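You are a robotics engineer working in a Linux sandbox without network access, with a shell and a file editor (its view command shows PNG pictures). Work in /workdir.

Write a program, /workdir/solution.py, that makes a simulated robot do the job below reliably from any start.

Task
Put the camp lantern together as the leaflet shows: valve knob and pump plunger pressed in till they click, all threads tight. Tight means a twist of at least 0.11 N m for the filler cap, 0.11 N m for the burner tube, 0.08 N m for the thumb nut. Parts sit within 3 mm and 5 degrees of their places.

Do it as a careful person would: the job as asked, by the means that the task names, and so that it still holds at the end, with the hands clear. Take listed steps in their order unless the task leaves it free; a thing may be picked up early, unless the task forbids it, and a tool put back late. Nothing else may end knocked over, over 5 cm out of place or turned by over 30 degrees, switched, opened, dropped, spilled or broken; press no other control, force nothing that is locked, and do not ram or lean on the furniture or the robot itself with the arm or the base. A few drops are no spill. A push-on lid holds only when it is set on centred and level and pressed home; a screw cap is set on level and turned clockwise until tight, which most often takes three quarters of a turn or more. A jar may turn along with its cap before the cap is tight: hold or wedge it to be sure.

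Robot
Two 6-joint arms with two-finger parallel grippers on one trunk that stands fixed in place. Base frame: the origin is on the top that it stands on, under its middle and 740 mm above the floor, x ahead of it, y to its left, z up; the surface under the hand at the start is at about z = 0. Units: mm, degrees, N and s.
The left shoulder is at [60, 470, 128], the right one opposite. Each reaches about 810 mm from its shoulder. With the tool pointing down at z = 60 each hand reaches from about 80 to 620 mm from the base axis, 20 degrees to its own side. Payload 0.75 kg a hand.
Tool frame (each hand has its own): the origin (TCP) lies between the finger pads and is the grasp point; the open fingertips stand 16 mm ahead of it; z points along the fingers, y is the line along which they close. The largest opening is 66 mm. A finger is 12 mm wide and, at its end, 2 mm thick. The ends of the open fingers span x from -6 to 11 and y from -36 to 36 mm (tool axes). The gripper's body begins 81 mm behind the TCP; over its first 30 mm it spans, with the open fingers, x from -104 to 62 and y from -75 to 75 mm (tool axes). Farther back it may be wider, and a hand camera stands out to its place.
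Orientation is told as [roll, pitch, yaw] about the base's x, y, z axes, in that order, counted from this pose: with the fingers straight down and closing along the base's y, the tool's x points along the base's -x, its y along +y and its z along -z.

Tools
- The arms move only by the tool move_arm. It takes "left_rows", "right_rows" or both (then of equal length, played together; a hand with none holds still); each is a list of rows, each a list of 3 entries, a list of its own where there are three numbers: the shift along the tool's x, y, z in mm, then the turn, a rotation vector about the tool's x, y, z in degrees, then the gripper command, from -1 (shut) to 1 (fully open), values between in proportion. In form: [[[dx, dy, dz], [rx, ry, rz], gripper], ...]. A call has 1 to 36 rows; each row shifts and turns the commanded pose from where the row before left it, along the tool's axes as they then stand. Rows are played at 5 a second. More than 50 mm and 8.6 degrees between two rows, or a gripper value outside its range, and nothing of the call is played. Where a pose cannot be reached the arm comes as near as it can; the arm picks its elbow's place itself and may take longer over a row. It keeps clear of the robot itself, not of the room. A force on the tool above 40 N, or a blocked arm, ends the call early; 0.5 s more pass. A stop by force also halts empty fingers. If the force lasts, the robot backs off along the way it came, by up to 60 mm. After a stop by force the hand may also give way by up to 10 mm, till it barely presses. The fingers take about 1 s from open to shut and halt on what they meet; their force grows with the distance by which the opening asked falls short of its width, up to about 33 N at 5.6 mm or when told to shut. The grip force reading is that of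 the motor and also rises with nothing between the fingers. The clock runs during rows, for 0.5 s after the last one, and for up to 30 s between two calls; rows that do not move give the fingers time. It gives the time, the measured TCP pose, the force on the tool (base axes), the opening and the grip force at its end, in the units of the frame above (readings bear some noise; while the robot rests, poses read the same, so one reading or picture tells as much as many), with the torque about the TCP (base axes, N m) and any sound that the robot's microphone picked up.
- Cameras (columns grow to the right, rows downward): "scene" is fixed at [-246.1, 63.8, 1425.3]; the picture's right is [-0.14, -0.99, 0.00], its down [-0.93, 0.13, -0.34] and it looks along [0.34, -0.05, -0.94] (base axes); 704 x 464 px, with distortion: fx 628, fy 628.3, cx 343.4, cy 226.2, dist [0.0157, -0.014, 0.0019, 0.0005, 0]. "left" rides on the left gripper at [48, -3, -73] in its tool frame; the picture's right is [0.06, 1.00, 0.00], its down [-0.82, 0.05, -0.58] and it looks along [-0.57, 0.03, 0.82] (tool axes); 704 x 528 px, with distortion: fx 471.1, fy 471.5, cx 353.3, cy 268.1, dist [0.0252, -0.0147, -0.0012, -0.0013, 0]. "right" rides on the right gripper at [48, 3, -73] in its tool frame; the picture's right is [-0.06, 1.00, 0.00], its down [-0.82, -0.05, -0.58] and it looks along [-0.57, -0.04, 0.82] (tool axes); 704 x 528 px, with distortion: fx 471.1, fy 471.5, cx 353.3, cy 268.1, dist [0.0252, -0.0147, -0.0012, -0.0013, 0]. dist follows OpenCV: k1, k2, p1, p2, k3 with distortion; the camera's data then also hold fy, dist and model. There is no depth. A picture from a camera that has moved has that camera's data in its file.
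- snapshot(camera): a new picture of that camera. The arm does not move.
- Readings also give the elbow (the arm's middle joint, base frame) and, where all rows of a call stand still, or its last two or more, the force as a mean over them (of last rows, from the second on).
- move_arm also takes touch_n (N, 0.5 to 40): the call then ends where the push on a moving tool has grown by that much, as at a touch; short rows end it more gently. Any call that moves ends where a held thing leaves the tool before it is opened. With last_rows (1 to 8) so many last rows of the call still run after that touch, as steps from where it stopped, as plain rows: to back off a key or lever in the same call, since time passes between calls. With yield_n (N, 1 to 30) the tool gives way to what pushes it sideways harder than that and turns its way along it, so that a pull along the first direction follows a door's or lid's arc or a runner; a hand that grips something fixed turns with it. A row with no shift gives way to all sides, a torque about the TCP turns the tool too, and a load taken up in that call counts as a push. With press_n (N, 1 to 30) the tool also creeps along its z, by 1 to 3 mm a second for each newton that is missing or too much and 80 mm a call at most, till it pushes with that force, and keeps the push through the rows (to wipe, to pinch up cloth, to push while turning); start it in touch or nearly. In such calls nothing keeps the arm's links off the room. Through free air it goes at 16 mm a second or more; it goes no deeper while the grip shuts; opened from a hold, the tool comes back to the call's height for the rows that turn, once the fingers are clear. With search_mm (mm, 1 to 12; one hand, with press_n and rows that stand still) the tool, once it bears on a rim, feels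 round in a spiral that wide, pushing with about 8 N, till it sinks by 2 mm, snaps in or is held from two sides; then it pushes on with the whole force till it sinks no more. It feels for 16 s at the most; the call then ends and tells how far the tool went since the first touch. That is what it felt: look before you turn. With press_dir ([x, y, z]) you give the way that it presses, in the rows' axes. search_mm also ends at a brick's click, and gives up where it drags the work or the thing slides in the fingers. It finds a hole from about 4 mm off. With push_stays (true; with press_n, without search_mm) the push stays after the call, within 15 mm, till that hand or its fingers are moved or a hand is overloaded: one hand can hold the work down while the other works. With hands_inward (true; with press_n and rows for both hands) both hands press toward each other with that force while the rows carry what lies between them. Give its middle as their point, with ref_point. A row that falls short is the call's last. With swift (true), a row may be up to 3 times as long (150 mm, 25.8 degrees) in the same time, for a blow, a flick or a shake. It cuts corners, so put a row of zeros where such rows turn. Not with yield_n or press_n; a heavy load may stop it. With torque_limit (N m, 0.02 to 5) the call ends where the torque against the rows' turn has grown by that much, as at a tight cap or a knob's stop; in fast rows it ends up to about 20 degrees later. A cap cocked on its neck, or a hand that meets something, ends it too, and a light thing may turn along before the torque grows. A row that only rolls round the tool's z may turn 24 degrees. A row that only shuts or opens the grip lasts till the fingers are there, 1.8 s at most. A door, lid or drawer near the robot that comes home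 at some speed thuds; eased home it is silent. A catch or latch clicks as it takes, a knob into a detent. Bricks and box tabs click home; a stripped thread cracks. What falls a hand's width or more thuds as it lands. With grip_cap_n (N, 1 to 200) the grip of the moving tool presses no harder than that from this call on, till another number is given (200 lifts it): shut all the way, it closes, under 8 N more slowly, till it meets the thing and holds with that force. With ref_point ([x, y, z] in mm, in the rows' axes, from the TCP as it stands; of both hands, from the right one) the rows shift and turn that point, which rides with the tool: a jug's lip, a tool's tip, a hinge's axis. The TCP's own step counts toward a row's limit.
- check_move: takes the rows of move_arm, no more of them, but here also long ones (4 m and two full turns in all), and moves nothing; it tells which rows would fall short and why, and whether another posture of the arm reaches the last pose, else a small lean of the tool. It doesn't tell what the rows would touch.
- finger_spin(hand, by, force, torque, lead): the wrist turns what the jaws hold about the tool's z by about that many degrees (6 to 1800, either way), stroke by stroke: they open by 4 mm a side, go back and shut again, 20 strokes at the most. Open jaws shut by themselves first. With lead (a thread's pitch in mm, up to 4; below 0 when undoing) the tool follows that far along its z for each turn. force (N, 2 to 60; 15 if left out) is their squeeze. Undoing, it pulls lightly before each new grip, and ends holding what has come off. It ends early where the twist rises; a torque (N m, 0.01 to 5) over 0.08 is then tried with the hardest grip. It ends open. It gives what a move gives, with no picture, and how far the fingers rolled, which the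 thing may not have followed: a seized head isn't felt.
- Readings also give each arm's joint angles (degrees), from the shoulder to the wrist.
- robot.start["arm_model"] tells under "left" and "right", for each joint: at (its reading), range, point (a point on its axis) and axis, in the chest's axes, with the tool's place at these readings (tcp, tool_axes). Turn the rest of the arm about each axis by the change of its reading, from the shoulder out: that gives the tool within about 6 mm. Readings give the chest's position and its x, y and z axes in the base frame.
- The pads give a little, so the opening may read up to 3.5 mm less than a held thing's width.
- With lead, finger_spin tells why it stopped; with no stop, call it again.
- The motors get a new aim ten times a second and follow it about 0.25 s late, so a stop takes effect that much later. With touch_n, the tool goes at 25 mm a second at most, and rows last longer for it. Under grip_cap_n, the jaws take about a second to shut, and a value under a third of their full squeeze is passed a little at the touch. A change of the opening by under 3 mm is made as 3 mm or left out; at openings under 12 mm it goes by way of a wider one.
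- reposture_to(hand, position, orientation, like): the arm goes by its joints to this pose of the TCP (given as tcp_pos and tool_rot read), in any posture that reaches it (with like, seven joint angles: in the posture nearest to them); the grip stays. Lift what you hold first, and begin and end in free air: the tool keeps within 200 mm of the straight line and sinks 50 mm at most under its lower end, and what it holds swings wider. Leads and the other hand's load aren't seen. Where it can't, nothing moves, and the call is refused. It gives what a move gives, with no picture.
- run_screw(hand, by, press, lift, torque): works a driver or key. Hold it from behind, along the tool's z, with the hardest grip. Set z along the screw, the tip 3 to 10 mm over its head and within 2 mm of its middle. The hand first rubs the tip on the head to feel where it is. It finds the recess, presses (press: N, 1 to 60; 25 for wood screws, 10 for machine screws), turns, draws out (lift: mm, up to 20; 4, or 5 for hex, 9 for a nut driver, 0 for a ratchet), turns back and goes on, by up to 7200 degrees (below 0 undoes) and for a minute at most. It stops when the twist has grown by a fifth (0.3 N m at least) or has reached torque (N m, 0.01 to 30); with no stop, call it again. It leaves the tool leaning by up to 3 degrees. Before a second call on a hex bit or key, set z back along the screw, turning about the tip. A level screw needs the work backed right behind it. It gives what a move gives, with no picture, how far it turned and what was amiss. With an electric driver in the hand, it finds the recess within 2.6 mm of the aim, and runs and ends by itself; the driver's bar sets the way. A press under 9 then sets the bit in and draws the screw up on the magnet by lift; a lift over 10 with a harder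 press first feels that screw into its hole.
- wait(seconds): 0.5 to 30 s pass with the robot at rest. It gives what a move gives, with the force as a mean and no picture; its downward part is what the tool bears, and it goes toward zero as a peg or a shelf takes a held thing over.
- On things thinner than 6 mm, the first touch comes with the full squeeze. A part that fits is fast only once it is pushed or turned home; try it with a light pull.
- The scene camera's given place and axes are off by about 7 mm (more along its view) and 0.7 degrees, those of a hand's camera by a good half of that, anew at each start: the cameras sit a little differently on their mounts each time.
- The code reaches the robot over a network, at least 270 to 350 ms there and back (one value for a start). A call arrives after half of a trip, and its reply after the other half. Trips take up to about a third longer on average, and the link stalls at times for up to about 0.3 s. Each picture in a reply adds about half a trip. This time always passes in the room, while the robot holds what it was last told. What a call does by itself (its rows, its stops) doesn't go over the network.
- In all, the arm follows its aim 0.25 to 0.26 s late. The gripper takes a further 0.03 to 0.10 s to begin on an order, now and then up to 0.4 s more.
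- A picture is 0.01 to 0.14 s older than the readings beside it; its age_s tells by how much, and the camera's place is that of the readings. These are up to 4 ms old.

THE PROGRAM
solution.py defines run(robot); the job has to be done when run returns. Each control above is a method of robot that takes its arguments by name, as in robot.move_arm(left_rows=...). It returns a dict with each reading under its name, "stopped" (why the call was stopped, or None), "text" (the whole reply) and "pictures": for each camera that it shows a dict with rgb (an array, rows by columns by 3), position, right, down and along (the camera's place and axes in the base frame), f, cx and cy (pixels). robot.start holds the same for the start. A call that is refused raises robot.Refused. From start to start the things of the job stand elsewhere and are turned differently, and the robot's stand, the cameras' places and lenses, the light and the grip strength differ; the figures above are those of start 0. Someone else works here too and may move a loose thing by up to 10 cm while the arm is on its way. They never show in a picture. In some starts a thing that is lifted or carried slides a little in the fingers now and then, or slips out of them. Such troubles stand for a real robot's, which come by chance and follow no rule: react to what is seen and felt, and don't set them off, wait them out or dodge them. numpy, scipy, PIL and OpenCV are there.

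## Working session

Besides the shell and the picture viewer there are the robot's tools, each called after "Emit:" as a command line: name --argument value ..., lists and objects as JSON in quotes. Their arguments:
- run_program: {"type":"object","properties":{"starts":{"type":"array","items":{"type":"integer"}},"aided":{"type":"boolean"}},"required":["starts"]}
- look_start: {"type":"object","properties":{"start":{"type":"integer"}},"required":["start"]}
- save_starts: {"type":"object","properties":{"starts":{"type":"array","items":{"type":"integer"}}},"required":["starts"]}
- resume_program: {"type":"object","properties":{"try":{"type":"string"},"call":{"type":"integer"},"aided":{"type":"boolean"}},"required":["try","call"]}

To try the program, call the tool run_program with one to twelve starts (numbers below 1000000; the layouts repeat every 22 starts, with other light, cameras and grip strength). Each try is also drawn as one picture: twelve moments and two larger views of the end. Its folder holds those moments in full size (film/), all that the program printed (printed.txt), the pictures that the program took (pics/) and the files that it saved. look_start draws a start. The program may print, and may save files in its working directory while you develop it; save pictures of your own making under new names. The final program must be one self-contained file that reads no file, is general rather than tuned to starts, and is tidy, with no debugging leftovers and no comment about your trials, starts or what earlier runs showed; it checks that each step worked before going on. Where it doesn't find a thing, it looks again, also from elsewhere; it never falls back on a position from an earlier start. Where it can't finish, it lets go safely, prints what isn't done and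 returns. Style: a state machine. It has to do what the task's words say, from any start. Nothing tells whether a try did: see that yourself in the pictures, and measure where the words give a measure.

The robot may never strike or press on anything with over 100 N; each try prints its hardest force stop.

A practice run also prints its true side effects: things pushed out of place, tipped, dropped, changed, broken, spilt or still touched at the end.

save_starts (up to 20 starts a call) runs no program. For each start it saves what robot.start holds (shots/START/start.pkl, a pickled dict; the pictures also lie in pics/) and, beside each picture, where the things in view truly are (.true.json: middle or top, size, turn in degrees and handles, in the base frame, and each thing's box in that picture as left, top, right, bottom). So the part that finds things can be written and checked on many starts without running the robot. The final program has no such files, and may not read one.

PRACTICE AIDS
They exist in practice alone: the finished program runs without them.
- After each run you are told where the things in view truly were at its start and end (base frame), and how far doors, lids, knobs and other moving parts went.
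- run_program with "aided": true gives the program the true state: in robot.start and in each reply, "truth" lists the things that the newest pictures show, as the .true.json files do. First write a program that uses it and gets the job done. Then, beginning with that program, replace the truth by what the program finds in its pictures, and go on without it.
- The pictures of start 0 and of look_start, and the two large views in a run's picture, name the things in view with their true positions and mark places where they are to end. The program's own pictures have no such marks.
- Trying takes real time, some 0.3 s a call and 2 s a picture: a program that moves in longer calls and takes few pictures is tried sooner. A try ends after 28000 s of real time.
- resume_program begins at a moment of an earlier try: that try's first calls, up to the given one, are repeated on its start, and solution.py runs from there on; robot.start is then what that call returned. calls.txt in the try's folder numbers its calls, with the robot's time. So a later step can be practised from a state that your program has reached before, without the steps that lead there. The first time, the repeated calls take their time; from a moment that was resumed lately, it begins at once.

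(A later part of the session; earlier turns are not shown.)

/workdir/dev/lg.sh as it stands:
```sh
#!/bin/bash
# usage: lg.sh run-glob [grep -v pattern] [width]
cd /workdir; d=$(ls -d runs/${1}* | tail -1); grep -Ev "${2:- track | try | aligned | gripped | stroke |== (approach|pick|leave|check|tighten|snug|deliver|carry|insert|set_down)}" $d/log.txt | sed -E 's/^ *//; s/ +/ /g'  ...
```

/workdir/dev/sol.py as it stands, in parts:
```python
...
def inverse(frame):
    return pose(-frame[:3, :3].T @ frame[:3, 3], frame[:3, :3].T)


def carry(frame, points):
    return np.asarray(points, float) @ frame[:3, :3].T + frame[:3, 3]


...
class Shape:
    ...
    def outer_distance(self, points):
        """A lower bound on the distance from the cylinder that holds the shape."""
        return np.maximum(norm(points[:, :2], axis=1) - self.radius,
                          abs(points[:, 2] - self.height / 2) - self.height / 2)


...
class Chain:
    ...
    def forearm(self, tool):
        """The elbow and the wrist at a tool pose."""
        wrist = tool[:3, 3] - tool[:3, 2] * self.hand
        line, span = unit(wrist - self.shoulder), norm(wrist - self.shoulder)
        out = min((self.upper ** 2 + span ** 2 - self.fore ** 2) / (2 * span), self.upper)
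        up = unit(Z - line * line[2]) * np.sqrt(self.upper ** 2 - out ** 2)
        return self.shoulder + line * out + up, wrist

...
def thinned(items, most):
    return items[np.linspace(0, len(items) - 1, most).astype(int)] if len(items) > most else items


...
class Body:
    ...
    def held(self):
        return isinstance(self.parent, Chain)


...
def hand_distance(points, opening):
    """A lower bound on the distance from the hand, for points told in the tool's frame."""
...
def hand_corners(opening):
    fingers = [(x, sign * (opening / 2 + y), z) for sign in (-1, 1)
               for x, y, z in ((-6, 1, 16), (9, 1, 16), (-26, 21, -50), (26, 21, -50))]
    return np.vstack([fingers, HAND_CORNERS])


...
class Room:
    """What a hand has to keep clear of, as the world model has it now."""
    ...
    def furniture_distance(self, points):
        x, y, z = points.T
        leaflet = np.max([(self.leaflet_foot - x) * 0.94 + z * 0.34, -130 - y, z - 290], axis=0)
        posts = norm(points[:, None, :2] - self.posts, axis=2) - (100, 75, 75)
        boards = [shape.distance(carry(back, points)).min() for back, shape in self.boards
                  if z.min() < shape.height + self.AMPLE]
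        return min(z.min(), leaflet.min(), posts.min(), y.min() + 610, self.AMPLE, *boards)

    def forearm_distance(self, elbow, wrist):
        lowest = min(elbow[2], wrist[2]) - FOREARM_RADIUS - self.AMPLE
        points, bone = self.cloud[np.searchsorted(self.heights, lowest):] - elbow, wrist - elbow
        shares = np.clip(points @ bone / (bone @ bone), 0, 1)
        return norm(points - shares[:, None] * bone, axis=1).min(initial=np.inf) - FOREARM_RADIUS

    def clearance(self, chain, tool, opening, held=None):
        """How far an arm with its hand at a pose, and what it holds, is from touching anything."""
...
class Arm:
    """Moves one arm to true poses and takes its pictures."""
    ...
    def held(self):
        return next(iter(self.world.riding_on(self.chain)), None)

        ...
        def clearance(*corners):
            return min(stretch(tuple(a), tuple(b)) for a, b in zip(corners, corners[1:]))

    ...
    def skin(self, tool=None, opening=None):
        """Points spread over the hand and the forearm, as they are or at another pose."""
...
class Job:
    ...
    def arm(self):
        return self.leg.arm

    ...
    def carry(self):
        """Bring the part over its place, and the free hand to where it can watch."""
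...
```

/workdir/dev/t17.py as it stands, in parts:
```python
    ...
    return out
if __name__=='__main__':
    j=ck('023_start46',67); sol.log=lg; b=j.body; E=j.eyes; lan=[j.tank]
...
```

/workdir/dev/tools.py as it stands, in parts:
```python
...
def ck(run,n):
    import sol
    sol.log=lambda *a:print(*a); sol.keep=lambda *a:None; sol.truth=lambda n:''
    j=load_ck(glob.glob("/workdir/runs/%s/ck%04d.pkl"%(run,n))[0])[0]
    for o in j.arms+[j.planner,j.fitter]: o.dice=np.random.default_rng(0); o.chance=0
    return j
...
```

```bash
cd /workdir; cat src/85_eyes.py; cat dev/cl.py; cat dev/inline.py
```

```text
# ----------------------------------------------------------------------- looking

class Eyes:
    """Keeps the world model true to the pictures."""

    # Where each camera looks to see the whole work area: x, y, heading, slant from the vertical.
    TOURS = {"right": [(300, -110, 10, 15), (340, -30, 55, 35), (330, -60, 85, 35), (240, -220, 75, 25),
                       (330, -250, 80, 25), (360, -380, 40, 25), (410, -360, 0, 28), (250, -350, 0, 5)],
             "left": [(300, 290, -30, 10), (230, 190, 0, 5), (430, 230, 0, 28), (420, 150, -35, 30),
                      (340, 130, -80, 28), (220, 190, -80, 25), (230, 40, -75, 32), (320, -40, -80, 40),
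                      (320, -20, -40, 35)]}
    PLAINEST_FIRST = ["green board", "blue board", "lantern hood", "burner pan", "globe guard", "burner tube",
                      "plunger stand", "valve knob", "filler cap", "steel collar", "thumb nut", "mesh mantle",
                      "pump plunger", "lantern globe"]
    SEEN, CLEARLY = 0.3, 0.55       # scores of a thing that is where it is thought to be

    def __init__(self, world, arms):
        self.world, self.arms, self.finder = world, arms, Finder(world)
        self.tank = world["tank"]
        self.lost, self.missed = set(), set()
        self.variety = {arm: itertools.cycle([(0, 0), (12, 5), (-12, 0), (0, 10), (20, 0)]) for arm in arms}

    # Getting pictures.

    def viewpoint(self, arm, room, target, heading, slant, distances=(320, 390)):
        """Joint angles at which the camera looks at a target, slanting toward a heading, or None."""
        camera = arm.chain.given_mount
        tool = hand_pose((0, 0, 0), heading, 35 - slant)
        sight = tool[:3, :3] @ camera[:3, :3] @ unit(np.array([0, -0.15, 1]))
        for distance in distances:
            goal = pose(target - distance * sight - carry(tool, camera[:3, 3])) @ tool
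            joints = arm.chain.joints_for(goal)
            if joints is not None and norm(goal[:3, 3]) > 225 and room.clearance(arm.chain, goal, arm.OPEN, arm.held) > 22:
                return joints
        return None

    def tour(self, arm, stops):
        """Pictures from those of some stops that the hand can get to."""
        arm.other.travel(arm.other.park, rest=0)
        room, views = Room(self.world), []
        swerve, dip = next(self.variety[arm])
        for x, y, heading, slant in stops:
            joints = self.viewpoint(arm, room, np.array([x, y, 20.0]), heading + swerve, slant + dip)
            if joints is not None:
                arm.travel(joints, rest=2)
                views.append(arm.look())
        return views

    def post(self, arm, target, keep_from, merit=lambda eye: 1):
        """Bring a hand to where it best sees a spot from the side, clear of some points; says if it could."""
        def worth(option):
            slant, swerve = option
            sight = (turn(Z * (arm.heading_to(target) + swerve)) @ turn(Y * -slant))[:3, 2]
            return merit(target + 330 * sight) * (1 - abs(slant - 58) / 120 - abs(swerve) / 400)

        room = Room(self.world, extra=keep_from)
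        for slant, swerve in sorted(itertools.product((58, 48, 68, 38), range(-60, 61, 15)), key=worth, reverse=True):
            joints = self.viewpoint(arm, room, target, arm.heading_to(target) + swerve, slant, (300, 345, 400))
            if joints is not None and strain(joints) < 5:
                log("post", slant, swerve, worth((slant, swerve)), joints)
                arm.travel(joints, rest=2)
                return True
        return False

    def witness_merit(self, holder, frame):
        """Rates places for a second camera by how well it would see the foot of a held part at a pose.

        It should look across the line of the holder's own camera.
        """
        world, shape = self.world, holder.held.shape
        tool = frame @ inverse(holder.held.local)
        foot = thinned(np.flatnonzero((shape.skin[:, 2] < 15) & (abs(shape.normals[:, 2]) < 0.5)), 60)
        points, normals = carry(frame, shape.skin[foot]), shape.normals[foot] @ frame[:3, :3].T
        screens = [(body.shape, inverse(world.where(body))) for body in [self.tank] + world.riding_on(self.tank)
                   if not body.shape.clear] + [(Hand(holder.opening), inverse(tool))]

        def merit(eye):
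            front = points[normals @ (eye - frame[:3, 3]) > 0]
            hidden = np.any([screen.hides(carry(back, eye), carry(back, front)) for screen, back in screens], axis=0)
            across = abs(unit((eye - frame[:3, 3]) * [1, 1, 0]) @ tool[:3, 1])
            return (1.1 - hidden.mean()) * (0.5 + across)
        return merit

    # Finding things.

    def survey(self):
        """Look over the whole table, find the things and calibrate both arms by them."""
        self.identify(*(self.tour(arm, self.TOURS[arm.side]) for arm in self.arms))

    def identify(self, right, left):
        world = self.world
        for views in (right, left):
            world.find_fingers(views)
        if not self.finder.find(self.tank, right, alone=True):
            raise Trouble("the tank is not to be seen")
        for view in sorted(left, key=lambda view: -world.score([view], self.tank)[1])[:3]:
            world.fit([view], [self.tank], (10, 6, 4))
        for name in self.PLAINEST_FIRST:
            self.finder.find(world[name], right + left)
        world.forget()
        world.fit(right + left, [None] + world.known(), (3, 2), search=False)
        if world["burner tube"].known and tilt_of(world.where(world["burner tube"])) < 20:
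            world.pegs = carry(world.where(world["burner tube"]), TUBE_PEG.corners())
        log({body.name[-6:]: "%.2f" % world.score(right + left, body)[0] for body in world.known()})

    def find(self, body, everywhere=True):
        """Look for a thing round where it last was, then all over the table; says if it was found."""
        self.lost.discard(body)
        if body.known:
            spot = self.world.middle(body)
            for arm in sorted(self.arms, key=lambda arm: norm((spot - arm.chain.shoulder)[:2]) + 150 * bool(arm.held)):
                stops = [(*spot[:2], arm.heading_to(spot) + swerve, slant)
                         for swerve, slant in ((-45, 32), (0, 25), (45, 32))]
                if self.search(body, self.tour(arm, stops), everywhere=False):
                    return True
        if everywhere:
            views = [view for arm in self.arms for view in self.tour(arm, self.TOURS[arm.side])]
            if self.search(body, views):
                return True
        self.missed.add(body)
        return False

    def search(self, body, views, everywhere=True):
        for view in views:
            self.world.fit([view], self.landmarks([view], [body]), (4, 2.5, 2))
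        found = bool(views) and self.finder.find(body, views, everywhere)
        log("search", body.name, len(views), found, truth(body.name))
        keep(self.world, views[:3])
        return found

    # Following things.

    def landmarks(self, views, but):
        return [body for body in self.world.known() if body not in but and not body.held
                and self.world.score(views, body)[0] > self.SEEN]

    def track(self, views, doubts, *groups):
        """Fit groups of things to views after loosening some by their doubts, more so if need be.

        Gives each group's score, 1 where it is out of sight. A fit that the views do not
        bear out is taken back.
        """
        world, bodies = self.world, [body for group in groups for body in group]
        bodies += self.landmarks(views, bodies)
        before, tries = world.save(), []
        for scale in (1, 4):
            for body, doubt in doubts.items():
                world.loosen(body, scale * np.array(doubt))
            world.fit(views, bodies)
            scores = [score if seen > 0.15 else 1 for score, seen in (world.joint_score(views, group) for group in groups)]
            log("track", groups[0][0].name, scale, scores, [world.joint_score(views, group)[1] for group in groups])
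            tries.append((sum(scores) - 0.01 * scale, scores, world.save()))
            keep(world, views * (scale == 1))
            self.rewind(before, views)
            if min(scores) > self.CLEARLY:
                break
        _, scores, state = max(tries, key=lambda each: each[0])
        if min(scores) > self.SEEN:
            world.restore(state)
        return scores

    def play(self, body):
        """How far a thing may have strayed from its estimate unseen."""
        if body is self.tank:
            return np.array((2, 2, 0, 0, 0, 1.5))
        return np.array((1.5, 1.5, 1.5, 3, 3, 3) if body.held else (1.5, 1.5, 0.3, 1, 1, 2))

    def find_pivot(self, views, body):
        """A part that bears on a rim swivels about the line between the fingers; try such swivels."""
        world, before, tries = self.world, self.world.save(), []
        lever = norm(carry(body.local, body.shape.hull)[:, ::2] - (0, 8), axis=1).max()
        for k in range(-5, 6):
            body.local = turned_about(body.local, Z * 8, turn(Y * k * np.clip(4 / lever / RAD, 2.5, 8)))
            local = body.local
            world.loosen(body, (1, 1, 1, 2, 2, 2))
            world.fit(views, [body], (6, 3), search=False)
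            tries.append((world.score(views, body)[0] - 0.004 * abs(k) - 0.02 * (k != 0), k, local))
            self.rewind(before, views)
        log("pivot", np.array([100 * each[0] for each in tries]).round().astype(int).tolist(), max(tries)[1])
        body.local = max(tries)[2]

    def rewind(self, state, views):
        self.world.restore(state)
        for view in views:
            view.slip = np.zeros(6)

    def write_off(self, body):
        """Take a thing for lost, somewhere near the spot under its last place."""
        self.world.put(body, pose(self.world.middle(body) * [1, 1, 0]), np.zeros(6))
        self.lost.add(body)

    def confirm(self, arm, body, doubt=1.0):
        """Whether a thing is about where it should be; takes note of others that are gone."""
        view = arm.look()
        group = [body] + self.world.riding_on(body)
        if self.track([view], {body: doubt * self.play(body)}, group)[0] < self.SEEN:
            if not body.held:
                self.lost.add(body)
            return False
        for other in self.world.riding_on(None):
            score, seen = self.world.joint_score([view], [other] + self.world.riding_on(other))
            if seen > 0.6 and score < 0.15 and other not in self.missed and not other.shape.flat:
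                self.lost.add(other)
        return True

    def in_hand(self, arm):
        """Learn how a thing sits in the fingers; says whether it is there."""
        return self.track([arm.look()], {arm.held: self.play(arm.held)}, [arm.held])[0] > self.SEEN

    def at_lantern(self, arms, body, doubt, slid, pushed=False):
        """Follow a part and the lantern, which may have slid; says whether the part is there."""
        lantern = [each for each in [self.tank] + self.world.riding_on(self.tank) if each is not body]
        views = [arm.look() for arm in arms]
        if pushed:
            self.find_pivot(views, body)
        part_score, lantern_score = self.track(views, {body: doubt, self.tank: (slid, slid, 0, 0, 0, slid)},
                                               [body], lantern)
        if lantern_score < self.SEEN:
            self.lost.add(self.tank)
            raise Trouble("the lantern is not where it was")
        return part_score > self.SEEN


import sys,re,glob
f=glob.glob('/workdir/runs/%s*/calls.log'%sys.argv[1])[0]; L=open(f).read().split('\n')
a,b=(int(sys.argv[2]),int(sys.argv[3])) if len(sys.argv)>2 else (0,1e9)
for h,t in zip(L[::2],L[1::2]):
    n=int(h.split()[0]); F=[x.strip() for x in t.split(' | ')]
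    ex=[x for x in F if x and not re.match(r'clock|left_|right_|chest|(left|right) joints allow',x)]
    if not a<=n<=b or (len(sys.argv)<3 and not ex): continue
    side='left' if 'left' in h else 'right'; g=lambda k:next((x.split(': ')[1].replace(', ',' ') for x in F if x.startswith(side+k)),'')
    h=re.sub(r"'press_dir': \[.*?\]|'grip_cap_n': 200|move_arm|['{},]",'',h)
    print(h,g('_tcp_pos'),g('_joint'),g('_mean') or g('_contact'),g('_ft'),g('_gripper_w'),ex or '')


# ---- development logging (not part of the final program)
import os, pickle, time, traceback, resource
TN={'lantern tank':'tank','green parts board':'green board','blue parts board':'blue board'}
class Spy:
    def __init__(s,r): s.r=r; s.start=r.start; s.Refused=r.Refused; s.n=0; s.truth={}; s.clock=0; s.logf=open('calls.log','w'); s.take(r.start)
    def take(s,rep):
        for t in rep.get('truth') or []: s.truth[TN.get(t['name'],t['name'])]=t
        s.clock=rep.get('clock',s.clock)
    def __getattr__(s,k):
        def f(**a):
            s.n+=1; rep=getattr(s.r,k)(**a); s.take(rep); tx=rep.get('text','')
            s.logf.write('%d %s %s\n   %s\n'%(s.n,k,{x:(len(y) if 'rows' in x else y) for x,y in a.items()},tx.replace('\n',' | ') if k!='snapshot' else '')); s.logf.flush()
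            if 'heard' in tx: log('   sound',re.findall(r"heard: (.*)",tx))
            if 'leant' in tx: log('!! LEANT',re.findall(r".*leant.*",tx))
            return rep
        return f
def fmt(x):
    if isinstance(x,(float,np.floating)): return '%.2f'%x
    if isinstance(x,np.ndarray): return '['+' '.join('%.1f'%v for v in x.ravel())+']'
    if isinstance(x,(list,tuple)): return '('+' '.join(map(fmt,x))+')'
    return str(x).replace('\n',' | ')
def log(*a):
    LOGF.write('%4d %5.0fs '%(SPY.n,SPY.clock)+' '.join(map(fmt,a))+'\n'); LOGF.flush()
def overlay(w,v):
    im=(255*(v.image.clip(0,255)/255)**.75).astype(np.uint8)[:,:,::-1].copy()
    P=[v.project(carry(inverse(v.chain.mount),finger_edges(v.opening)[0]))]
    for b in w.known():
        s=w.sketch(v,b)
        if s: P.append(s.pixels[v.shows(s.pixels)])
    for x in np.vstack(P):
        if abs(x).max()<3000: cv2.circle(im,(int(x[0]*8+.5),int(x[1]*8+.5)),6,(255,0,255),-1,cv2.LINE_AA,3)
    return cv2.rotate(im,cv2.ROTATE_180)
def keep(w,vs):
    for v in vs: cv2.imwrite('o%04d%s.jpg'%(v.n,v.chain.side[0]),overlay(w,v),[1,80])
def truth(n):
    t=SPY.truth.get(n)
    return t and '%s z%s y%s t%s'%(t['centre'][:2],t['foot_top_z'],t['yaw'],t.get('tilt',0))
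class _P(pickle.Pickler):
    def persistent_id(s,o):
        if isinstance(o,Shape): return ('shape',[n for n,x in SHAPES.items() if x is o][0])
        if isinstance(o,Part): return ('part',o.name)
        if type(o).__name__ in('Spy','FakeRobot'): return ('robot',0)
        if isinstance(o,itertools.cycle): return ('cycle',0)
        if isinstance(o,type) and globals().get(o.__name__) is o and o.__module__==__name__: return ('class',o.__name__)
class _U(pickle.Unpickler):
    def persistent_load(s,p):
        return globals()[p[1]] if p[0]=='class' else SHAPES[p[1]] if p[0]=='shape' else {q.name:q for q in [TANK]+LEAFLET}[p[1]] if p[0]=='part' else itertools.cycle([(0,0),(12,5),(-12,0)]) if p[0]=='cycle' else None
STATES='survey plan approach pick deliver hand_over unload set_down carry insert leave push_home tighten snug unscrew tap_down check recover give_up inspect finish'.split()
def run(robot):
    global SPY,LOGF
    SPY=Spy(robot); LOGF=open('log.txt','w'); t0=time.time()
    look=Arm.look
    def look2(self): v=look(self); v.n=SPY.n; return v
    Arm.look=look2
    if CFG.get('resume'):
        job,name,SPY.n=_U(open('/workdir/runs/%s/ck%04d.pkl'%CFG['resume'],'rb')).load()
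        for a in job.arms: a.robot=SPY
    else: job,name=Job(SPY),'survey'
    def wrap(n):
        f=getattr(Job,n)
        def g(self):
            if n not in('survey','snug','finish') and not os.path.exists('ck%04d.pkl'%SPY.n): _P(open('ck%04d.pkl'%SPY.n,'wb')).dump((self,n,SPY.n))
            if n=='plan' and self.todo and self.todo[0].name==CFG.get('stop'): return None
            if n in CFG.get('hook',{}) and CFG['hook'][n](self)=='stop': return None
            log('==',n,self.todo[0].name if self.todo else '','%.0fs'%(time.time()-t0))
            try: return f(self)
            except Trouble as e: log('!! TROUBLE',e); raise
        setattr(Job,n,g)
    for n in STATES:
        if hasattr(Job,n): wrap(n)
    try: job.run(getattr(job,name))
    except Exception: log(traceback.format_exc()); print(traceback.format_exc()[-400:])
    u=resource.getrusage(resource.RUSAGE_SELF)
    print('calls',SPY.n,'real %.0f cpu %.0f MB %d'%(time.time()-t0,u.ru_utime,u.ru_maxrss/1e3),'left',[p.name for p in job.todo][:1])
CFG={}
```

```bash
cd /workdir; for s in 45 46 48 53 56 57 61 64 65; do echo "--- $s"; grep -E "TROUBLE|leg |LEANT" runs/024_start$s/log.txt | sed -E 's/^ *//; s/ +/ /g; s/!! TROUBLE//; s/\[[^]]*\] rest/rest/' | cut -c1-95 | awk '{k=$0; sub(/^[0-9]+ [0-9]+s /,"",k); if(k==p){c++}else{if(c)print "   x" c+1; c=0; print}; p=k} END{if(c)print "   x" c+1}' | grep -v "leg .* rest False" ; done
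```

```text
--- 45
36 63s leg pump plunger left 19.96 [7.0 0.0 63.0 -0.0 -90.0 -0.0] [315.0 -42.4 7.0] False
66 144s leg pump plunger left 8.50 rest True
136 270s leg valve knob left 9.93 [-0.0 0.0 20.0 0.0 180.0 0.0] [235.0 20.0 0.0] False
213 410s leg filler cap left 11.18 [-0.0 0.0 20.0 0.0 180.0 0.0] [235.0 20.0 0.0] False
250 484s  the left arm fell short: out of reach
335 631s  the right arm fell short: out of reach
   x2
344 646s  no clear way for the left arm
350 663s  the left arm fell short: out of reach
384 720s  the left arm cannot reach a pose
389 729s  the left arm fell short: out of reach
   x4
--- 46
36 62s leg pump plunger left 11.71 rest True
115 232s leg valve knob left 7.66 [-0.0 0.0 20.0 0.0 180.0 0.0] [200.0 -5.0 0.0] False
263 473s  the left arm cannot reach a pose
401 711s leg burner tube left 7.22 [-0.0 0.0 79.0 0.0 180.0 0.0] [200.0 -5.0 0.0] False
621 1092s  no clear way for the right arm
621 1092s  no clear way for the right arm
621 1092s  no clear way for the right arm
621 1092s  no clear way for the right arm
621 1092s  no clear way for the right arm
621 1092s  no clear way for the right arm
621 1092s  no clear way for the right arm
621 1092s  no clear way for the right arm
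--- 48
50 117s  the right arm fell short: stopped in row 4 (right hand): the force on the tool passed 
55 124s  the right arm fell short: stopped in row 5 (right hand): the force on the tool passed 
60 133s  the right arm fell short: stopped in row 7 (right hand): the force on the tool passed 
65 141s  the right arm fell short: stopped in row 6 (right hand): the force on the tool passed 
69 146s  it is not in the fingers as it should be
91 187s  the right arm fell short: stopped in row 5 (right hand): the force on the tool passed 
96 195s  the right arm fell short: stopped in row 9 (right hand): the force on the tool passed 
101 203s  the right arm fell short: stopped in row 6 (right hand): the force on the tool passed
   x2
--- 53
48 114s  the right arm fell short: stopped in row 5 (right hand): the force on the tool passed 
53 121s  the right arm fell short: stopped in row 4 (right hand): the force on the tool passed 
   x2
86 178s  the right arm fell short: stopped in row 5 (right hand): the force on the tool passed 
91 186s  the right arm fell short: stopped in row 4 (right hand): the force on the tool passed 
96 193s  the right arm fell short: stopped in row 5 (right hand): the force on the tool passed 
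101 201s  the right arm fell short: stopped in row 5 (right hand): the force on the tool passed
120 229s leg pump plunger left 6.72 rest True
191 355s leg valve knob left 7.97 [-0.0 0.0 24.0 0.0 180.0 0.0] [205.0 -5.0 0.0] False
281 505s leg filler cap left 8.32 [-0.0 0.0 20.0 0.0 180.0 0.0] [200.0 -30.0 0.0] False
383 678s leg steel collar left 5.15 [-0.0 0.0 41.0 0.0 180.0 0.0] [215.0 -10.0 0.0] False
510 884s leg burner tube left 5.81 [-0.0 0.0 79.0 0.0 180.0 0.0] [200.0 -15.0 0.0] False
839 1422s  no clear way for the right arm
839 1422s  no clear way for the right arm
839 1422s  no clear way for the right arm
839 1422s  no clear way for the right arm
839 1422s  no clear way for the right arm
839 1422s  no clear way for the right arm
839 1422s  no clear way for the right arm
839 1422s  no clear way for the right arm
--- 56
49 116s  the right arm fell short: stopped in row 3 (right hand): the force on the tool passed 
54 124s  the right arm fell short: stopped in row 4 (right hand): the force on the tool passed 
59 132s  the right arm fell short: stopped in row 6 (right hand): the force on the tool passed 
   x2
69 147s  the right arm fell short: stopped in row 5 (right hand): the force on the tool passed 
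80 167s leg pump plunger left 14.96 rest True
96 200s  no clear way for the left arm
   x5
111 233s  the left arm fell short: out of reach
130 262s leg pump plunger left 13.43 rest True
198 388s leg valve knob left 8.11 [-0.0 0.0 20.0 0.0 180.0 0.0] [205.0 -25.0 0.0] False
287 539s leg filler cap left 8.43 [-0.0 0.0 20.0 0.0 180.0 0.0] [200.0 -30.0 0.0] False
394 724s  the lantern is not where it was
428 790s leg steel collar left 5.25 [-0.0 0.0 41.0 0.0 180.0 0.0] [205.0 -10.0 0.0] False
470 864s  the right arm fell short: stopped in row 6 (right hand): the held thing left the tool
567 1020s leg burner tube left 5.67 [-0.0 0.0 79.0 0.0 180.0 0.0] [220.0 -20.0 0.0] False
803 1415s  it is not in the fingers as it should be
848 1492s  no clear way for the right arm
848 1492s  no clear way for the right arm
848 1492s  no clear way for the right arm
848 1492s  no clear way for the right arm
848 1492s  no clear way for the right arm
848 1492s  no clear way for the right arm
848 1492s  no clear way for the right arm
848 1492s  no clear way for the right arm
--- 57
50 119s  the right arm fell short: stopped in row 4 (right hand): the force on the tool passed 
55 126s  the right arm fell short: stopped in row 5 (right hand): the force on the tool passed 
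60 134s  the right arm fell short: stopped in row 4 (right hand): the force on the tool passed 
65 142s  the right arm fell short: stopped in row 5 (right hand): the force on the tool passed 
84 170s leg pump plunger left 18.03 [11.0 0.0 63.0 -0.0 -90.0 -0.0] [215.0 -47.4 7.0] False
96 199s  no clear way for the left arm
   x11
--- 61
36 59s leg pump plunger left 7.97 rest True
102 201s leg valve knob left 7.82 [-0.0 0.0 20.0 0.0 180.0 0.0] [200.0 0.0 0.0] False
245 425s  the left arm cannot reach a pose
359 611s  the right arm fell short: out of reach
452 742s leg burner tube left 6.65 [-0.0 0.0 79.0 0.0 180.0 0.0] [200.0 0.0 0.0] False
625 1021s leg mesh mantle left 15.37 rest True
834 1379s leg thumb nut left 11.09 [-0.0 0.0 23.0 0.0 180.0 0.0] [205.0 35.0 0.0] False
967 1594s  it is not in the fingers as it should be
   x2
1008 1672s  it is not in the fingers as it should be
   x2
1019 1700s  there is no place to put it down
1027 1715s  it is not in the fingers as it should be
1029 1721s  no clear way for the right arm
1058 1771s  it is not in the fingers as it should be
1060 1774s  no clear way for the right arm
--- 64
36 60s leg pump plunger left 7.15 rest True
50 111s  no clear way for the left arm
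   x11
--- 65
47 111s  it is not in the fingers as it should be
67 148s  the left arm fell short: stopped in row 8 (left hand): the force on the tool passed it
72 156s  the left arm fell short: stopped in row 7 (left hand): the force on the tool passed it
77 164s  the left arm fell short: stopped in row 9 (left hand): the force on the tool passed it
82 172s  the left arm fell short: stopped in row 8 (left hand): the force on the tool passed it
87 181s  the left arm fell short: stopped in row 6 (left hand): the force on the tool passed it
   x3
100 201s  no clear way for the left arm
   x3
```

```bash
cd /workdir; cat dev/tools.py | head -60; sh dev/lg.sh 024_start64 "zzz" 130 | tail -22 | head -12; ls runs/024_start64/*.pkl | tail -3; ls runs/024_start46/*.pkl | tail -3
```

```text
import sys,json,glob,pickle,time; sys.path.insert(0,'/workdir/dev')
from sol import *
np.set_printoptions(precision=2,suppress=True,linewidth=200)
TN={'lantern tank':'tank','green parts board':'green board','blue parts board':'blue board'}
def truth_of(start):
    T={}
    for c in ['scene','left','right']:
        for t in json.load(open(f'/workdir/shots/{start%22}/pics/000_{c}.true.json'))['things']: T[TN.get(t['name'],t['name'])]=t
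    return T
def tpose(n,t,az=0):
    sh=SHAPES[n]; c=np.array(t['centre'],float); yaw=t['yaw']+(90 if 'board' in n else 0)
    if 'board' in n: return pose([c[0],c[1],0])@turn(Z*yaw)
    if not t.get('tilt'): return pose([c[0],c[1],t['foot_top_z'][0]])@turn(Z*yaw)
    return pose(c)@turn(Z*az)@turn(Y*t['tilt'])@pose(-sh.middle)
def loadpic(f):
    d=json.load(open(f[:-3]+'json')); d['rgb']=cv2.imread(f)[:,:,::-1].copy(); return d
def overlay(w,v,bodies=None,scale=1,rot=True):
    im=cv2.resize((255*(v.image.clip(0,255)/255)**.75).astype(np.uint8)[:,:,::-1],None,fx=scale,fy=scale,interpolation=cv2.INTER_CUBIC).copy()
    P=[v.project(carry(inverse(v.chain.mount),finger_edges(v.opening)[0]))]
    for b in bodies or w.known():
        s=w.sketch(v,b)
        if s: P.append(s.pixels[v.shows(s.pixels)])
    for x in np.vstack(P):
        x=(x+.5)*scale-.5
        if abs(x).max()<3000: cv2.circle(im,(int(x[0]*8+.5),int(x[1]*8+.5)),6,(255,0,255),-1,cv2.LINE_AA,3)
    return cv2.rotate(im,cv2.ROTATE_180) if rot else im
def sheet(ims,nc,f='/workdir/dev/a.png',sc=1):
    ims=[cv2.resize(i,None,fx=sc,fy=sc,interpolation=cv2.INTER_AREA) for i in ims]
    while len(ims)%nc: ims.append(ims[0]*0)
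    cv2.imwrite(f,np.vstack([np.hstack(ims[i:i+nc]) for i in range(0,len(ims),nc)]))
def loadset(st):
    S=pickle.load(open(f'/workdir/shots/{st}/start.pkl','rb'))
    ch={s:Chain(S,s) for s in('left','right')}; w=World(list(ch.values()))
    el,er,loc,sl=pickle.load(open(f'/workdir/dev/w{st}.pkl','rb')); ch['left'].errors=el; ch['right'].errors=er
    w.cov[:32,:32]=np.eye(32)*1e-6
    V={}
    for s,c in ch.items():
        V[s]=[View(loadpic(f),c,{},{c:66.}) for f in sorted(glob.glob(f'/workdir/runs/007_start{st}/pics/*_{s}.png'))[1:]]
        for v,x in zip(V[s],sl[s]): v.slip=x
    for n,l in loc.items(): w.put(w[n],l,[.1,.1,.05,.02,.02,.1])
    return w,ch,V
def crop(w,v,b,size=300,draw=True,pad=1.25):
    sa=w.seen_at(v,b); m=carry(sa,b.shape.middle); c=v.project(m); r=b.shape.bound*pad*v.focal[0]/m[2]
    k=size/(2*r); M=np.array([[k,0,size/2-k*c[0]],[0,k,size/2-k*c[1]]])
    im=cv2.warpAffine((255*(v.image.clip(0,255)/255)**.7).astype(np.uint8)[:,:,::-1].copy(),M,(size,size),flags=cv2.INTER_CUBIC)
    if draw:
        s=Sketch(v,b.shape,sa,w.screens(v,b.shape,sa,b),spacing=8/k)
        for x in s.pixels@M[:,:2].T+M[:,2]:
            if abs(x).max()<3000: cv2.circle(im,(int(x[0]*8+.5),int(x[1]*8+.5)),6,(255,0,255),-1,cv2.LINE_AA,3)
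    return cv2.rotate(im,cv2.ROTATE_180)
class FakeRobot:
    def __init__(s,st): s.start=pickle.load(open(f'/workdir/shots/{st}/start.pkl','rb'))
def board_floor(T,p):
    for n,h in(('green board',(110,110)),('blue board',(145,150))):
        if n in T and abs(p[0]-T[n]['centre'][0])<h[0] and abs(p[1]-T[n]['centre'][1])<h[1]: return 6
    return 0
def guess_pose(n,t,T):
    if n=='pump plunger': return tpose(n,t,t['yaw']+180)
    if t.get('tilt',0)>60: return tpose(n,dict(t,centre=[*t['centre'][:2],17]),(t['yaw']+180)%180-90)
    if t.get('tilt'):
67 141s track pump plunger 1 (0.62) (0.39)
67 141s == plan pump plunger 402s
67 141s == deliver pump plunger 402s
68 141s track pump plunger 1 (0.59) (0.39)
68 141s == set_down pump plunger 405s
68 141s !! TROUBLE no clear way for the left arm
68 141s == give_up pump plunger 406s
68 141s == recover pump plunger 406s
70 146s track pump plunger 1 (0.55) (0.39)
70 146s == unload pump plunger 412s
70 146s == set_down pump plunger 412s
70 146s !! TROUBLE no clear way for the left arm
runs/024_start64/ck0070.pkl
runs/024_start64/ck0072.pkl
runs/024_start64/ck0074.pkl
runs/024_start46/ck0618.pkl
runs/024_start46/ck0620.pkl
runs/024_start46/ck0621.pkl
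```

```bash
cd /workdir; python3 dev/cl.py 024_start53 44 120 | grep -v snapshot | cut -c1-230 | head -60
```

```text
44  right_rows: 2  [395.1 -80.1 103.7] [48.5 35.6 0.0 61.0 2.2 85.4 -11.5] [4.4 4.1 0.6] [-0.28 0.21 -0.04] 30.1 
45  right_rows: 3  [394.8 -79.2 103.7] [48.5 35.6 0.0 61.0 2.3 85.3 -11.5] [5.41 5.97 1.27] [-0.39 0.25 0.0] 17.6 
46  right_rows: 6  [394.6 -79.4 127.9] [48.5 35.6 0.0 56.3 2.3 90.7 -11.5] [-7.6 -7.8 -17.6] [0.21 -0.19 -0.03] 17.6 
48  right_rows: 11  [377.0 -87.0 107.1] [49.5 34.0 0.0 63.2 2.1 87.8 -8.6] [-15.8 -18.2 -7.1] [0.1 -0.24 -0.06] 17.6 ['stops so far: 1, the hardest at 40 N', 'stopped in row 5 (right hand): the force on the tool passed its limit a
49  right_rows: 5  [377.4 -86.7 107.3] [49.5 34.2 0.0 62.9 2.1 88.1 -8.6] [-16.45 -17.41 -7.49] [0.12 -0.28 -0.07] 17.6 ['stops so far: 1, the hardest at 40 N']
51  right_rows: 5  [379.1 -85.5 122.8] [49.5 34.3 0.0 59.7 2.1 91.1 -9.0] [-6.3 -6.5 -18.1] [0.27 -0.17 -0.01] 17.6 ['stops so far: 1, the hardest at 40 N']
53  right_rows: 9  [367.7 -93.6 107.4] [50.0 32.7 0.0 65.5 1.8 88.3 -7.5] [-15.8 -17.6 -6.6] [0.17 -0.19 -0.05] 17.6 ['stops so far: 2, the hardest at 40 N', 'stopped in row 4 (right hand): the force on the tool passed its limit a
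54  right_rows: 5  [368.0 -93.3 107.6] [50.0 32.8 0.0 65.3 1.8 88.5 -7.5] [-15.91 -17.47 -6.39] [0.07 -0.24 -0.08] 17.6 ['stops so far: 2, the hardest at 40 N']
56  right_rows: 3  [367.9 -93.4 106.9] [50.0 32.9 0.0 65.2 1.8 88.6 -7.5] [1.57 1.72 0.75] [-0.21 0.24 -0.02] 27.5 ['stops so far: 2, the hardest at 40 N']
57  right_rows: 7  [374.2 -87.9 170.7] [49.8 33.1 0.0 52.5 1.8 99.6 -8.0] [-14.2 -16.1 -7.0] [0.26 -0.25 -0.01] 27.5 ['stops so far: 2, the hardest at 40 N']
58  right_rows: 3  [373.8 -87.3 169.6] [49.8 33.1 0.0 52.7 2.1 99.4 -8.0] [7.45 9.49 5.78] [-0.32 0.14 0.01] 65.5 ['stops so far: 2, the hardest at 40 N']
59  right_rows: 10  [265.4 -125.6 229.7] [58.8 8.4 0.0 79.1 0.7 92.9 40.2] [8.87 13.18 5.62] [-0.19 0.16 0.04] 65.5 ['stops so far: 2, the hardest at 40 N']
61  right_rows: 11  [324.4 -164.3 242.4] [48.6 13.9 0.0 69.3 1.0 103.6 -15.4] [-10.61 -10.91 -8.63] [0.24 -0.3 -0.02] 65.5 ['stops so far: 2, the hardest at 40 N']
63  right_rows: 11  [390.2 -195.1 229.1] [37.9 14.9 0.0 70.2 3.9 96.1 -70.4] [1.71 1.88 5.84] [-0.3 0.24 -0.02] 65.5 ['stops so far: 2, the hardest at 40 N']
65  right_rows: 14  [367.4 -91.4 165.2] [50.2 27.8 0.0 62.3 1.9 91.3 7.5] [-2.8 -4.5 1.6] [0.07 -0.08 -0.01] 65.5 ['stops so far: 2, the hardest at 40 N']
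67  right_rows: 6  [367.5 -98.3 126.4] [49.5 28.0 0.0 69.5 2.2 85.0 -1.4] [1.29 2.28 5.55] [-0.3 0.17 -0.06] 29.5 ['stops so far: 2, the hardest at 40 N']
69  right_rows: 2  [368.2 -97.3 122.2] [49.5 28.2 0.0 70.1 2.2 84.0 -1.4] [0.2 -1.2 2.6] [-0.25 0.22 0.03] 29.5 ['stops so far: 2, the hardest at 40 N']
70  right_rows: 2  [368.3 -95.9 122.8] [49.6 28.2 0.0 69.8 2.2 84.0 -1.3] [-11.2 -13.2 -4.1] [0.13 -0.17 0.06] 29.5 ['stops so far: 2, the hardest at 40 N']
71  right_rows: 2  [366.7 -93.6 125.4] [49.9 28.4 0.0 69.0 2.2 84.6 -0.5] [-10.9 -13.8 -3.7] [0.33 -0.17 0.02] 29.5 ['stops so far: 2, the hardest at 40 N']
72  right_rows: 2  [366.8 -93.5 125.2] [49.9 28.4 0.0 69.0 2.2 84.5 -0.5] [2.8 4.0 4.6] [-0.19 0.33 0.01] 29.5 ['stops so far: 2, the hardest at 40 N']
73  right_rows: 2  [367.6 -95.5 122.9] [49.7 28.4 0.0 69.5 2.0 84.4 -1.1] [3.9 4.4 4.4] [-0.24 0.34 -0.03] 29.5 ['stops so far: 2, the hardest at 40 N']
74  right_rows: 5  [368.3 -95.5 103.3] [49.8 29.1 0.0 72.1 2.0 80.9 -0.7] [2.7 2.6 5.6] [-0.27 0.29 0.04] 29.5 ['stops so far: 2, the hardest at 40 N']
75  right_rows: 2  [367.0 -94.7 101.2] [49.9 29.1 0.0 72.5 1.9 80.5 -0.8] [-0.2 -2.3 3.0] [-0.03 -0.1 -0.02] 29.5 ['stops so far: 2, the hardest at 40 N']
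76  right_rows: 3  [366.9 -94.6 100.9] [50.0 29.1 0.0 72.5 1.8 80.4 -0.8] [2.23 0.91 6.99] [-0.12 0.36 0.08] 17.5 ['stops so far: 2, the hardest at 40 N']
77  right_rows: 6  [364.6 -94.1 121.5] [50.2 29.2 0.0 68.5 1.8 85.7 -0.7] [-6.5 -8.3 -16.7] [0.34 -0.11 0.02] 17.5 ['stops so far: 2, the hardest at 40 N']
78  right_rows: 4  [366.4 -94.0 123.1] [50.1 29.1 0.0 68.3 1.8 85.7 -0.8] [9.7 12.2 -11.3] [-0.25 0.27 -0.04] 17.5 ['stops so far: 2, the hardest at 40 N']
79  right_rows: 4  [367.2 -94.5 122.9] [50.1 29.1 0.0 68.4 1.6 85.5 -0.8] [16.8 20.7 -9.6] [-0.05 0.26 0.02] 17.5 ['stops so far: 2, the hardest at 40 N']
81  right_rows: 8  [361.7 -104.2 103.3] [49.8 28.9 0.0 72.6 1.5 83.4 -1.0] [-12.0 -15.2 -13.1] [0.24 -0.15 0.0] 17.5 ['stops so far: 3, the hardest at 40 N', 'stopped in row 4 (right hand): the force on the tool passed its limit a
82  right_rows: 5  [361.8 -103.6 102.3] [49.9 29.1 0.0 72.4 1.5 83.5 -1.0] [-12.02 -15.31 -13.11] [0.25 -0.14 -0.02] 17.5 ['stops so far: 3, the hardest at 40 N']
84  right_rows: 5  [363.6 -101.1 124.2] [49.9 29.2 0.0 68.0 1.6 88.1 -1.0] [-3.8 -4.7 -17.6] [0.29 -0.2 0.01] 17.5 ['stops so far: 3, the hardest at 40 N']
86  right_rows: 7  [355.3 -116.2 101.9] [49.3 27.8 0.0 74.8 1.9 84.4 -2.5] [-14.4 -18.1 -5.3] [0.25 -0.17 -0.03] 17.5 ['stops so far: 4, the hardest at 40 N', 'stopped in row 5 (right hand): the force on the tool passed its limit 
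87  right_rows: 5  [355.8 -115.5 101.6] [49.3 28.1 0.0 74.4 1.9 84.7 -2.5] [-14.2 -16.91 -6.32] [0.19 -0.19 0.07] 17.5 ['stops so far: 4, the hardest at 40 N']
89  right_rows: 5  [358.4 -111.9 118.1] [49.3 28.2 0.0 71.0 1.9 87.9 -2.2] [-4.7 -6.3 -16.8] [0.28 -0.21 0.01] 17.5 ['stops so far: 4, the hardest at 40 N']
91  right_rows: 6  [351.2 -123.3 101.6] [49.2 26.7 0.0 76.7 1.8 84.3 -2.1] [-13.1 -15.7 -5.9] [0.27 -0.1 -0.06] 17.5 ['stops so far: 5, the hardest at 40 N', 'stopped in row 4 (right hand): the force on the tool passed its limit a
92  right_rows: 5  [351.3 -123.2 101.6] [49.2 26.9 0.0 76.5 1.8 84.6 -2.1] [-12.1 -14.94 -6.39] [0.22 -0.3 0.01] 17.5 ['stops so far: 5, the hardest at 40 N']
94  right_rows: 5  [352.1 -120.5 117.1] [49.3 27.0 0.0 73.3 1.8 88.1 -2.1] [-3.6 -4.6 -18.4] [0.29 -0.24 0.02] 17.5 ['stops so far: 5, the hardest at 40 N']
96  right_rows: 6  [346.9 -126.9 101.7] [49.2 25.7 0.0 78.4 2.0 83.9 -2.8] [-11.2 -14.3 -6.9] [0.29 -0.3 -0.03] 17.5 ['stops so far: 6, the hardest at 40 N', 'stopped in row 5 (right hand): the force on the tool passed its limit a
97  right_rows: 5  [346.9 -126.8 101.8] [49.2 25.8 0.0 78.2 2.0 84.1 -2.8] [-11.97 -13.57 -6.07] [0.22 -0.3 0.0] 17.5 ['stops so far: 6, the hardest at 40 N']
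99  right_rows: 5  [347.2 -126.5 115.4] [49.2 25.9 0.0 75.5 2.0 87.5 -2.9] [0.5 0.0 -18.0] [0.3 -0.19 0.0] 17.5 ['stops so far: 6, the hardest at 40 N']
101  right_rows: 7  [345.1 -130.3 101.6] [49.1 24.8 0.0 79.8 2.0 83.1 -2.1] [-10.8 -12.8 -7.1] [0.34 -0.3 -0.06] 17.5 ['stops so far: 7, the hardest at 40 N', 'stopped in row 5 (right hand): the force on the tool passed its limit 
102  right_rows: 5  [345.1 -130.3 101.6] [49.1 24.9 0.0 79.7 2.0 83.3 -2.1] [-10.21 -11.73 -6.43] [0.28 -0.36 -0.08] 17.5 ['stops so far: 7, the hardest at 40 N']
104  right_rows: 5  [345.4 -129.7 115.2] [49.1 25.0 0.0 76.9 2.1 86.8 -2.4] [-3.0 -2.7 -18.2] [0.31 -0.14 -0.05] 17.5 ['stops so far: 7, the hardest at 40 N']
106  right_rows: 12  [344.8 -131.9 124.4] [48.8 20.4 0.0 82.0 2.4 80.8 13.8] [14.0 16.8 -10.6] [-0.31 0.26 0.04] 17.5 ['stops so far: 7, the hardest at 40 N']
108  right_rows: 5  [343.4 -132.4 111.0] [49.0 20.1 0.0 85.1 2.2 77.0 14.2] [13.9 16.3 -10.9] [-0.27 0.46 0.0] 17.5 ['stops so far: 7, the hardest at 40 N']
109  right_rows: 1  [343.7 -132.3 110.5] [49.0 20.0 0.0 85.3 2.1 76.6 14.2] [7.9 8.3 -8.0] [-0.26 0.41 -0.03] 17.5 ['stops so far: 7, the hardest at 40 N']
110  right_rows: 2  [343.3 -132.6 110.0] [49.1 20.0 0.0 85.5 2.1 76.6 14.2] [6.4 6.5 -7.2] [-0.21 0.31 0.02] 17.5 ['stops so far: 7, the hardest at 40 N']
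111  right_rows: 2  [342.1 -132.4 109.6] [49.2 20.0 0.0 85.6 2.0 76.7 14.4] [-1.7 -3.0 -12.3] [0.29 -0.08 0.01] 17.5 ['stops so far: 7, the hardest at 40 N']
112  right_rows: 2  [342.0 -132.4 109.5] [49.2 20.0 0.0 85.6 2.0 76.7 14.4] [1.1 0.8 -7.8] [-0.11 0.28 -0.01] 17.5 ['stops so far: 7, the hardest at 40 N']
113  right_rows: 2  [342.3 -132.7 109.3] [49.2 20.0 0.0 85.6 1.8 76.6 14.4] [-0.7 -0.2 -7.7] [-0.26 0.44 -0.01] 17.5 ['stops so far: 7, the hardest at 40 N']
114  right_rows: 2  [343.2 -132.0 108.9] [49.2 20.1 0.0 85.6 1.8 76.3 14.4] [1.2 1.8 -5.0] [-0.24 0.39 -0.02] 17.5 ['stops so far: 7, the hardest at 40 N']
115  right_rows: 2  [343.5 -132.2 108.3] [49.2 20.1 0.0 85.6 1.7 76.2 14.5] [-6.5 -6.3 -9.5] [0.37 -0.06 -0.05] 17.5 ['stops so far: 7, the hardest at 40 N']
116  right_rows: 1  [343.7 -132.1 107.9] [49.2 20.1 0.0 85.7 1.7 76.1 14.5] [8.0 10.2 -11.3] [-0.04 0.05 -0.03] 17.5 ['stops so far: 7, the hardest at 40 N']
117  right_rows: 3  [344.2 -131.9 116.2] [49.2 19.1 0.0 85.7 1.7 76.1 14.5] [4.44 6.23 -5.28] [-0.13 0.1 -0.02] 30.4 ['stops so far: 7, the hardest at 40 N']
118  right_rows: 7  [342.0 -133.7 196.8] [49.2 14.8 0.0 76.5 1.9 87.4 14.5] [0.0 1.0 -7.9] [0.27 -0.26 -0.07] 30.4 ['stops so far: 7, the hardest at 40 N']
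119  right_rows: 3  [342.0 -133.6 197.3] [49.2 14.8 0.0 76.4 1.9 87.4 14.5] [-1.79 -1.5 -1.91] [0.23 -0.22 -0.04] 66.1 ['stops so far: 7, the hardest at 40 N']
```

```bash
cd /workdir; ls runs/024_start53/ck00[3-5]*.pkl runs/024_start48/ck00[3-5]*.pkl | xargs -n1 basename | tr '\n' ' '; grep -E "== " runs/024_start53/log.txt | sed -n 2,8p; grep -A1 "^48 " runs/024_start53/calls.log | tail -1 | tr '|' '\n' | grep -i "stopped" ; cat > dev/t20.py <<'E'
from tools import *
def dissect(job,arm,joints=None,opening=None):
    room=Room(job.world,extra=arm.other.skin()); j=arm.joints if joints is None else joints
    tool=arm.chain.tool(j); held=arm.held; op=arm.opening
    corners=hand_corners(op)
    if held is not None: corners=np.vstack([corners,carry(held.local,thinned(held.shape.hull,80))])
    pts=carry(inverse(tool),room.cloud); d=hand_distance(pts,op)-room.margins
    print(arm.side,'tool',tool[:3,3],'clear %.1f'%room.clearance(arm.chain,tool,op,held),'furn %.1f'%room.furniture_distance(carry(tool,corners)),'fore %.1f'%room.forearm_distance(*arm.chain.forearm(tool)),'hand %.1f'%d.min(),room.cloud[d.argmin()], 'held', held and held.shape.outer_distance(carry(inverse(held.local),pts)).min(), 'foot',room.leaflet_foot)
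if __name__=='__main__':
  for run,n in (('024_start64',50),('024_start57',96),('024_start46',621),('024_start53',839),('024_start56',848),('024_start65',100),('024_start45',344),('024_start61',1029)):
    try: job=ck(run,n)
    except Exception as e: print(run,e); continue
    goals=[]
    orig=Arm.route
    def route(self,goal,room):
        print(run,n); dissect(job,self); dissect(job,self,goal); raise SystemExit
    Arm.route=route
    name=pickle_name(run,n) if 0 else None
    for st in ('hand_over','set_down','carry','approach'):
        if st=='hand_over' and not (job.leg and job.leg.onward and job.arm.held): continue
        if st=='set_down' and not (job.leg and job.leg.rest is not None and job.arm.held): continue
        if st=='carry' and not job.arm.held: continue
        try: print(st,end=' '); getattr(job,st)()
        except SystemExit: break
        except Exception as e: print('exc',repr(e)[:80]); break
    Arm.route=orig
E
cd dev; OMP_NUM_THREADS=1 python3 t20.py
```

```text
ck0036.pkl ck0039.pkl ck0048.pkl ck0049.pkl ck0050.pkl ck0053.pkl ck0054.pkl ck0055.pkl ck0058.pkl ck0059.pkl ck0036.pkl ck0039.pkl ck0046.pkl ck0047.pkl ck0048.pkl ck0051.pkl ck0052.pkl ck0053.pkl ck0058.pkl   36    61s == plan tank 263s
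  36    61s == approach tank 263s
  39    99s == pick tank 289s
  46   111s == deliver tank 301s
  47   111s == set_down tank 303s
  48   114s == recover tank 306s
  51   118s == plan tank 313s
 stopped in row 5 (right hand): the force on the tool passed its limit at 40 N (the readings are from after the stop); the commanded pose is now the measured one
hand_over 024_start64 50
left tool [370.22 156.31  51.09] clear 2.2 furn 25.0 fore 445.1 hand 2.2 [415.33  82.64 135.28] held 11.255524719838988 foot 521.9468383209128
left tool [303.63   8.11 251.82] clear 25.0 furn 25.0 fore 421.5 hand 94.7 [415.73  78.52 135.83] held 109.24160261802648 foot 521.9468383209128
set_down 024_start57 96
left tool [474.63 116.08  45.66] clear 1.3 furn 20.7 fore 487.8 hand 19.1 [412.01  79.32 136.14] held 1.2726697794856392 foot 517.3126930499104
left tool [215.03  15.96  52.28] clear 25.0 furn 25.0 fore 286.3 hand 50.0 [330.28 -65.14  70.04] held 52.08117667917611 foot 517.3126930499104
approach 024_start46 621
right tool [265.8  -92.04 269.82] clear 1.7 furn 25.0 fore 390.0 hand 1.7 [305.51 -86.18 253.24] held None foot 519.4357084637446
right tool [ 416.92 -416.2   161.37] clear 25.0 furn 25.0 fore 679.2 hand 34.6 [ 401.98 -439.    100.47] held None foot 519.4357084637446
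approach 024_start53 839
right tool [ 293.2  -132.02  267.88] clear 1.5 furn 25.0 fore 441.8 hand 1.5 [ 335.43 -133.68  254.78] held None foot 509.29791446010006
right tool [ 415.14 -430.48  161.41] clear 25.0 furn 25.0 fore 694.9 hand 34.6 [ 397.33 -450.68  100.53] held None foot 509.29791446010006
approach 024_start56 848
right tool [ 253.77 -134.08  270.94] clear 1.4 furn 25.0 fore 431.6 hand 1.4 [ 293.29 -146.91  254.84] held None foot 510.69957204036183
right tool [ 403.76 -385.05  160.92] clear 25.0 furn 25.0 fore 640.0 hand 34.7 [ 386.38 -403.25  100.24] held None foot 510.69957204036183
set_down 024_start65 100
left tool [217.86 -32.9  116.3 ] clear 12.9 furn 12.9 fore 261.4 hand 104.6 [ 237.88 -141.04    9.18] held 37.074608748152826 foot 510.6073918463026
left tool [219.57 -33.84 128.51] clear 25.0 furn 25.0 fore 272.2 hand 122.0 [ 243.78 -137.18    9.17] held 28.254875961248118 foot 510.6073918463026
carry 024_start45 344
left tool [227.63 -86.97 192.18] clear 13.6 furn 25.0 fore 94.5 hand 14.4 [ 194.42 -167.58  396.14] held 13.568161373561281 foot 462.0262761061577
left tool [227.18 -87.17 185.59] clear 7.0 furn 25.0 fore 94.6 hand 16.2 [ 176.72 -178.97  388.17] held 6.990061741157106 foot 462.0262761061577
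carry 024_start61 1029
right tool [302.92 -75.71 286.35] clear 8.8 furn 25.0 fore 89.5 hand 11.4 [307.84 -84.61 255.66] held 8.759408872090336 foot 518.6593298729526
right tool [299.42 -85.72 284.44] clear 6.9 furn 25.0 fore 91.2 hand 9.6 [309.48 -82.35 255.71] held 6.94553084312669 foot 518.6593298729526
```

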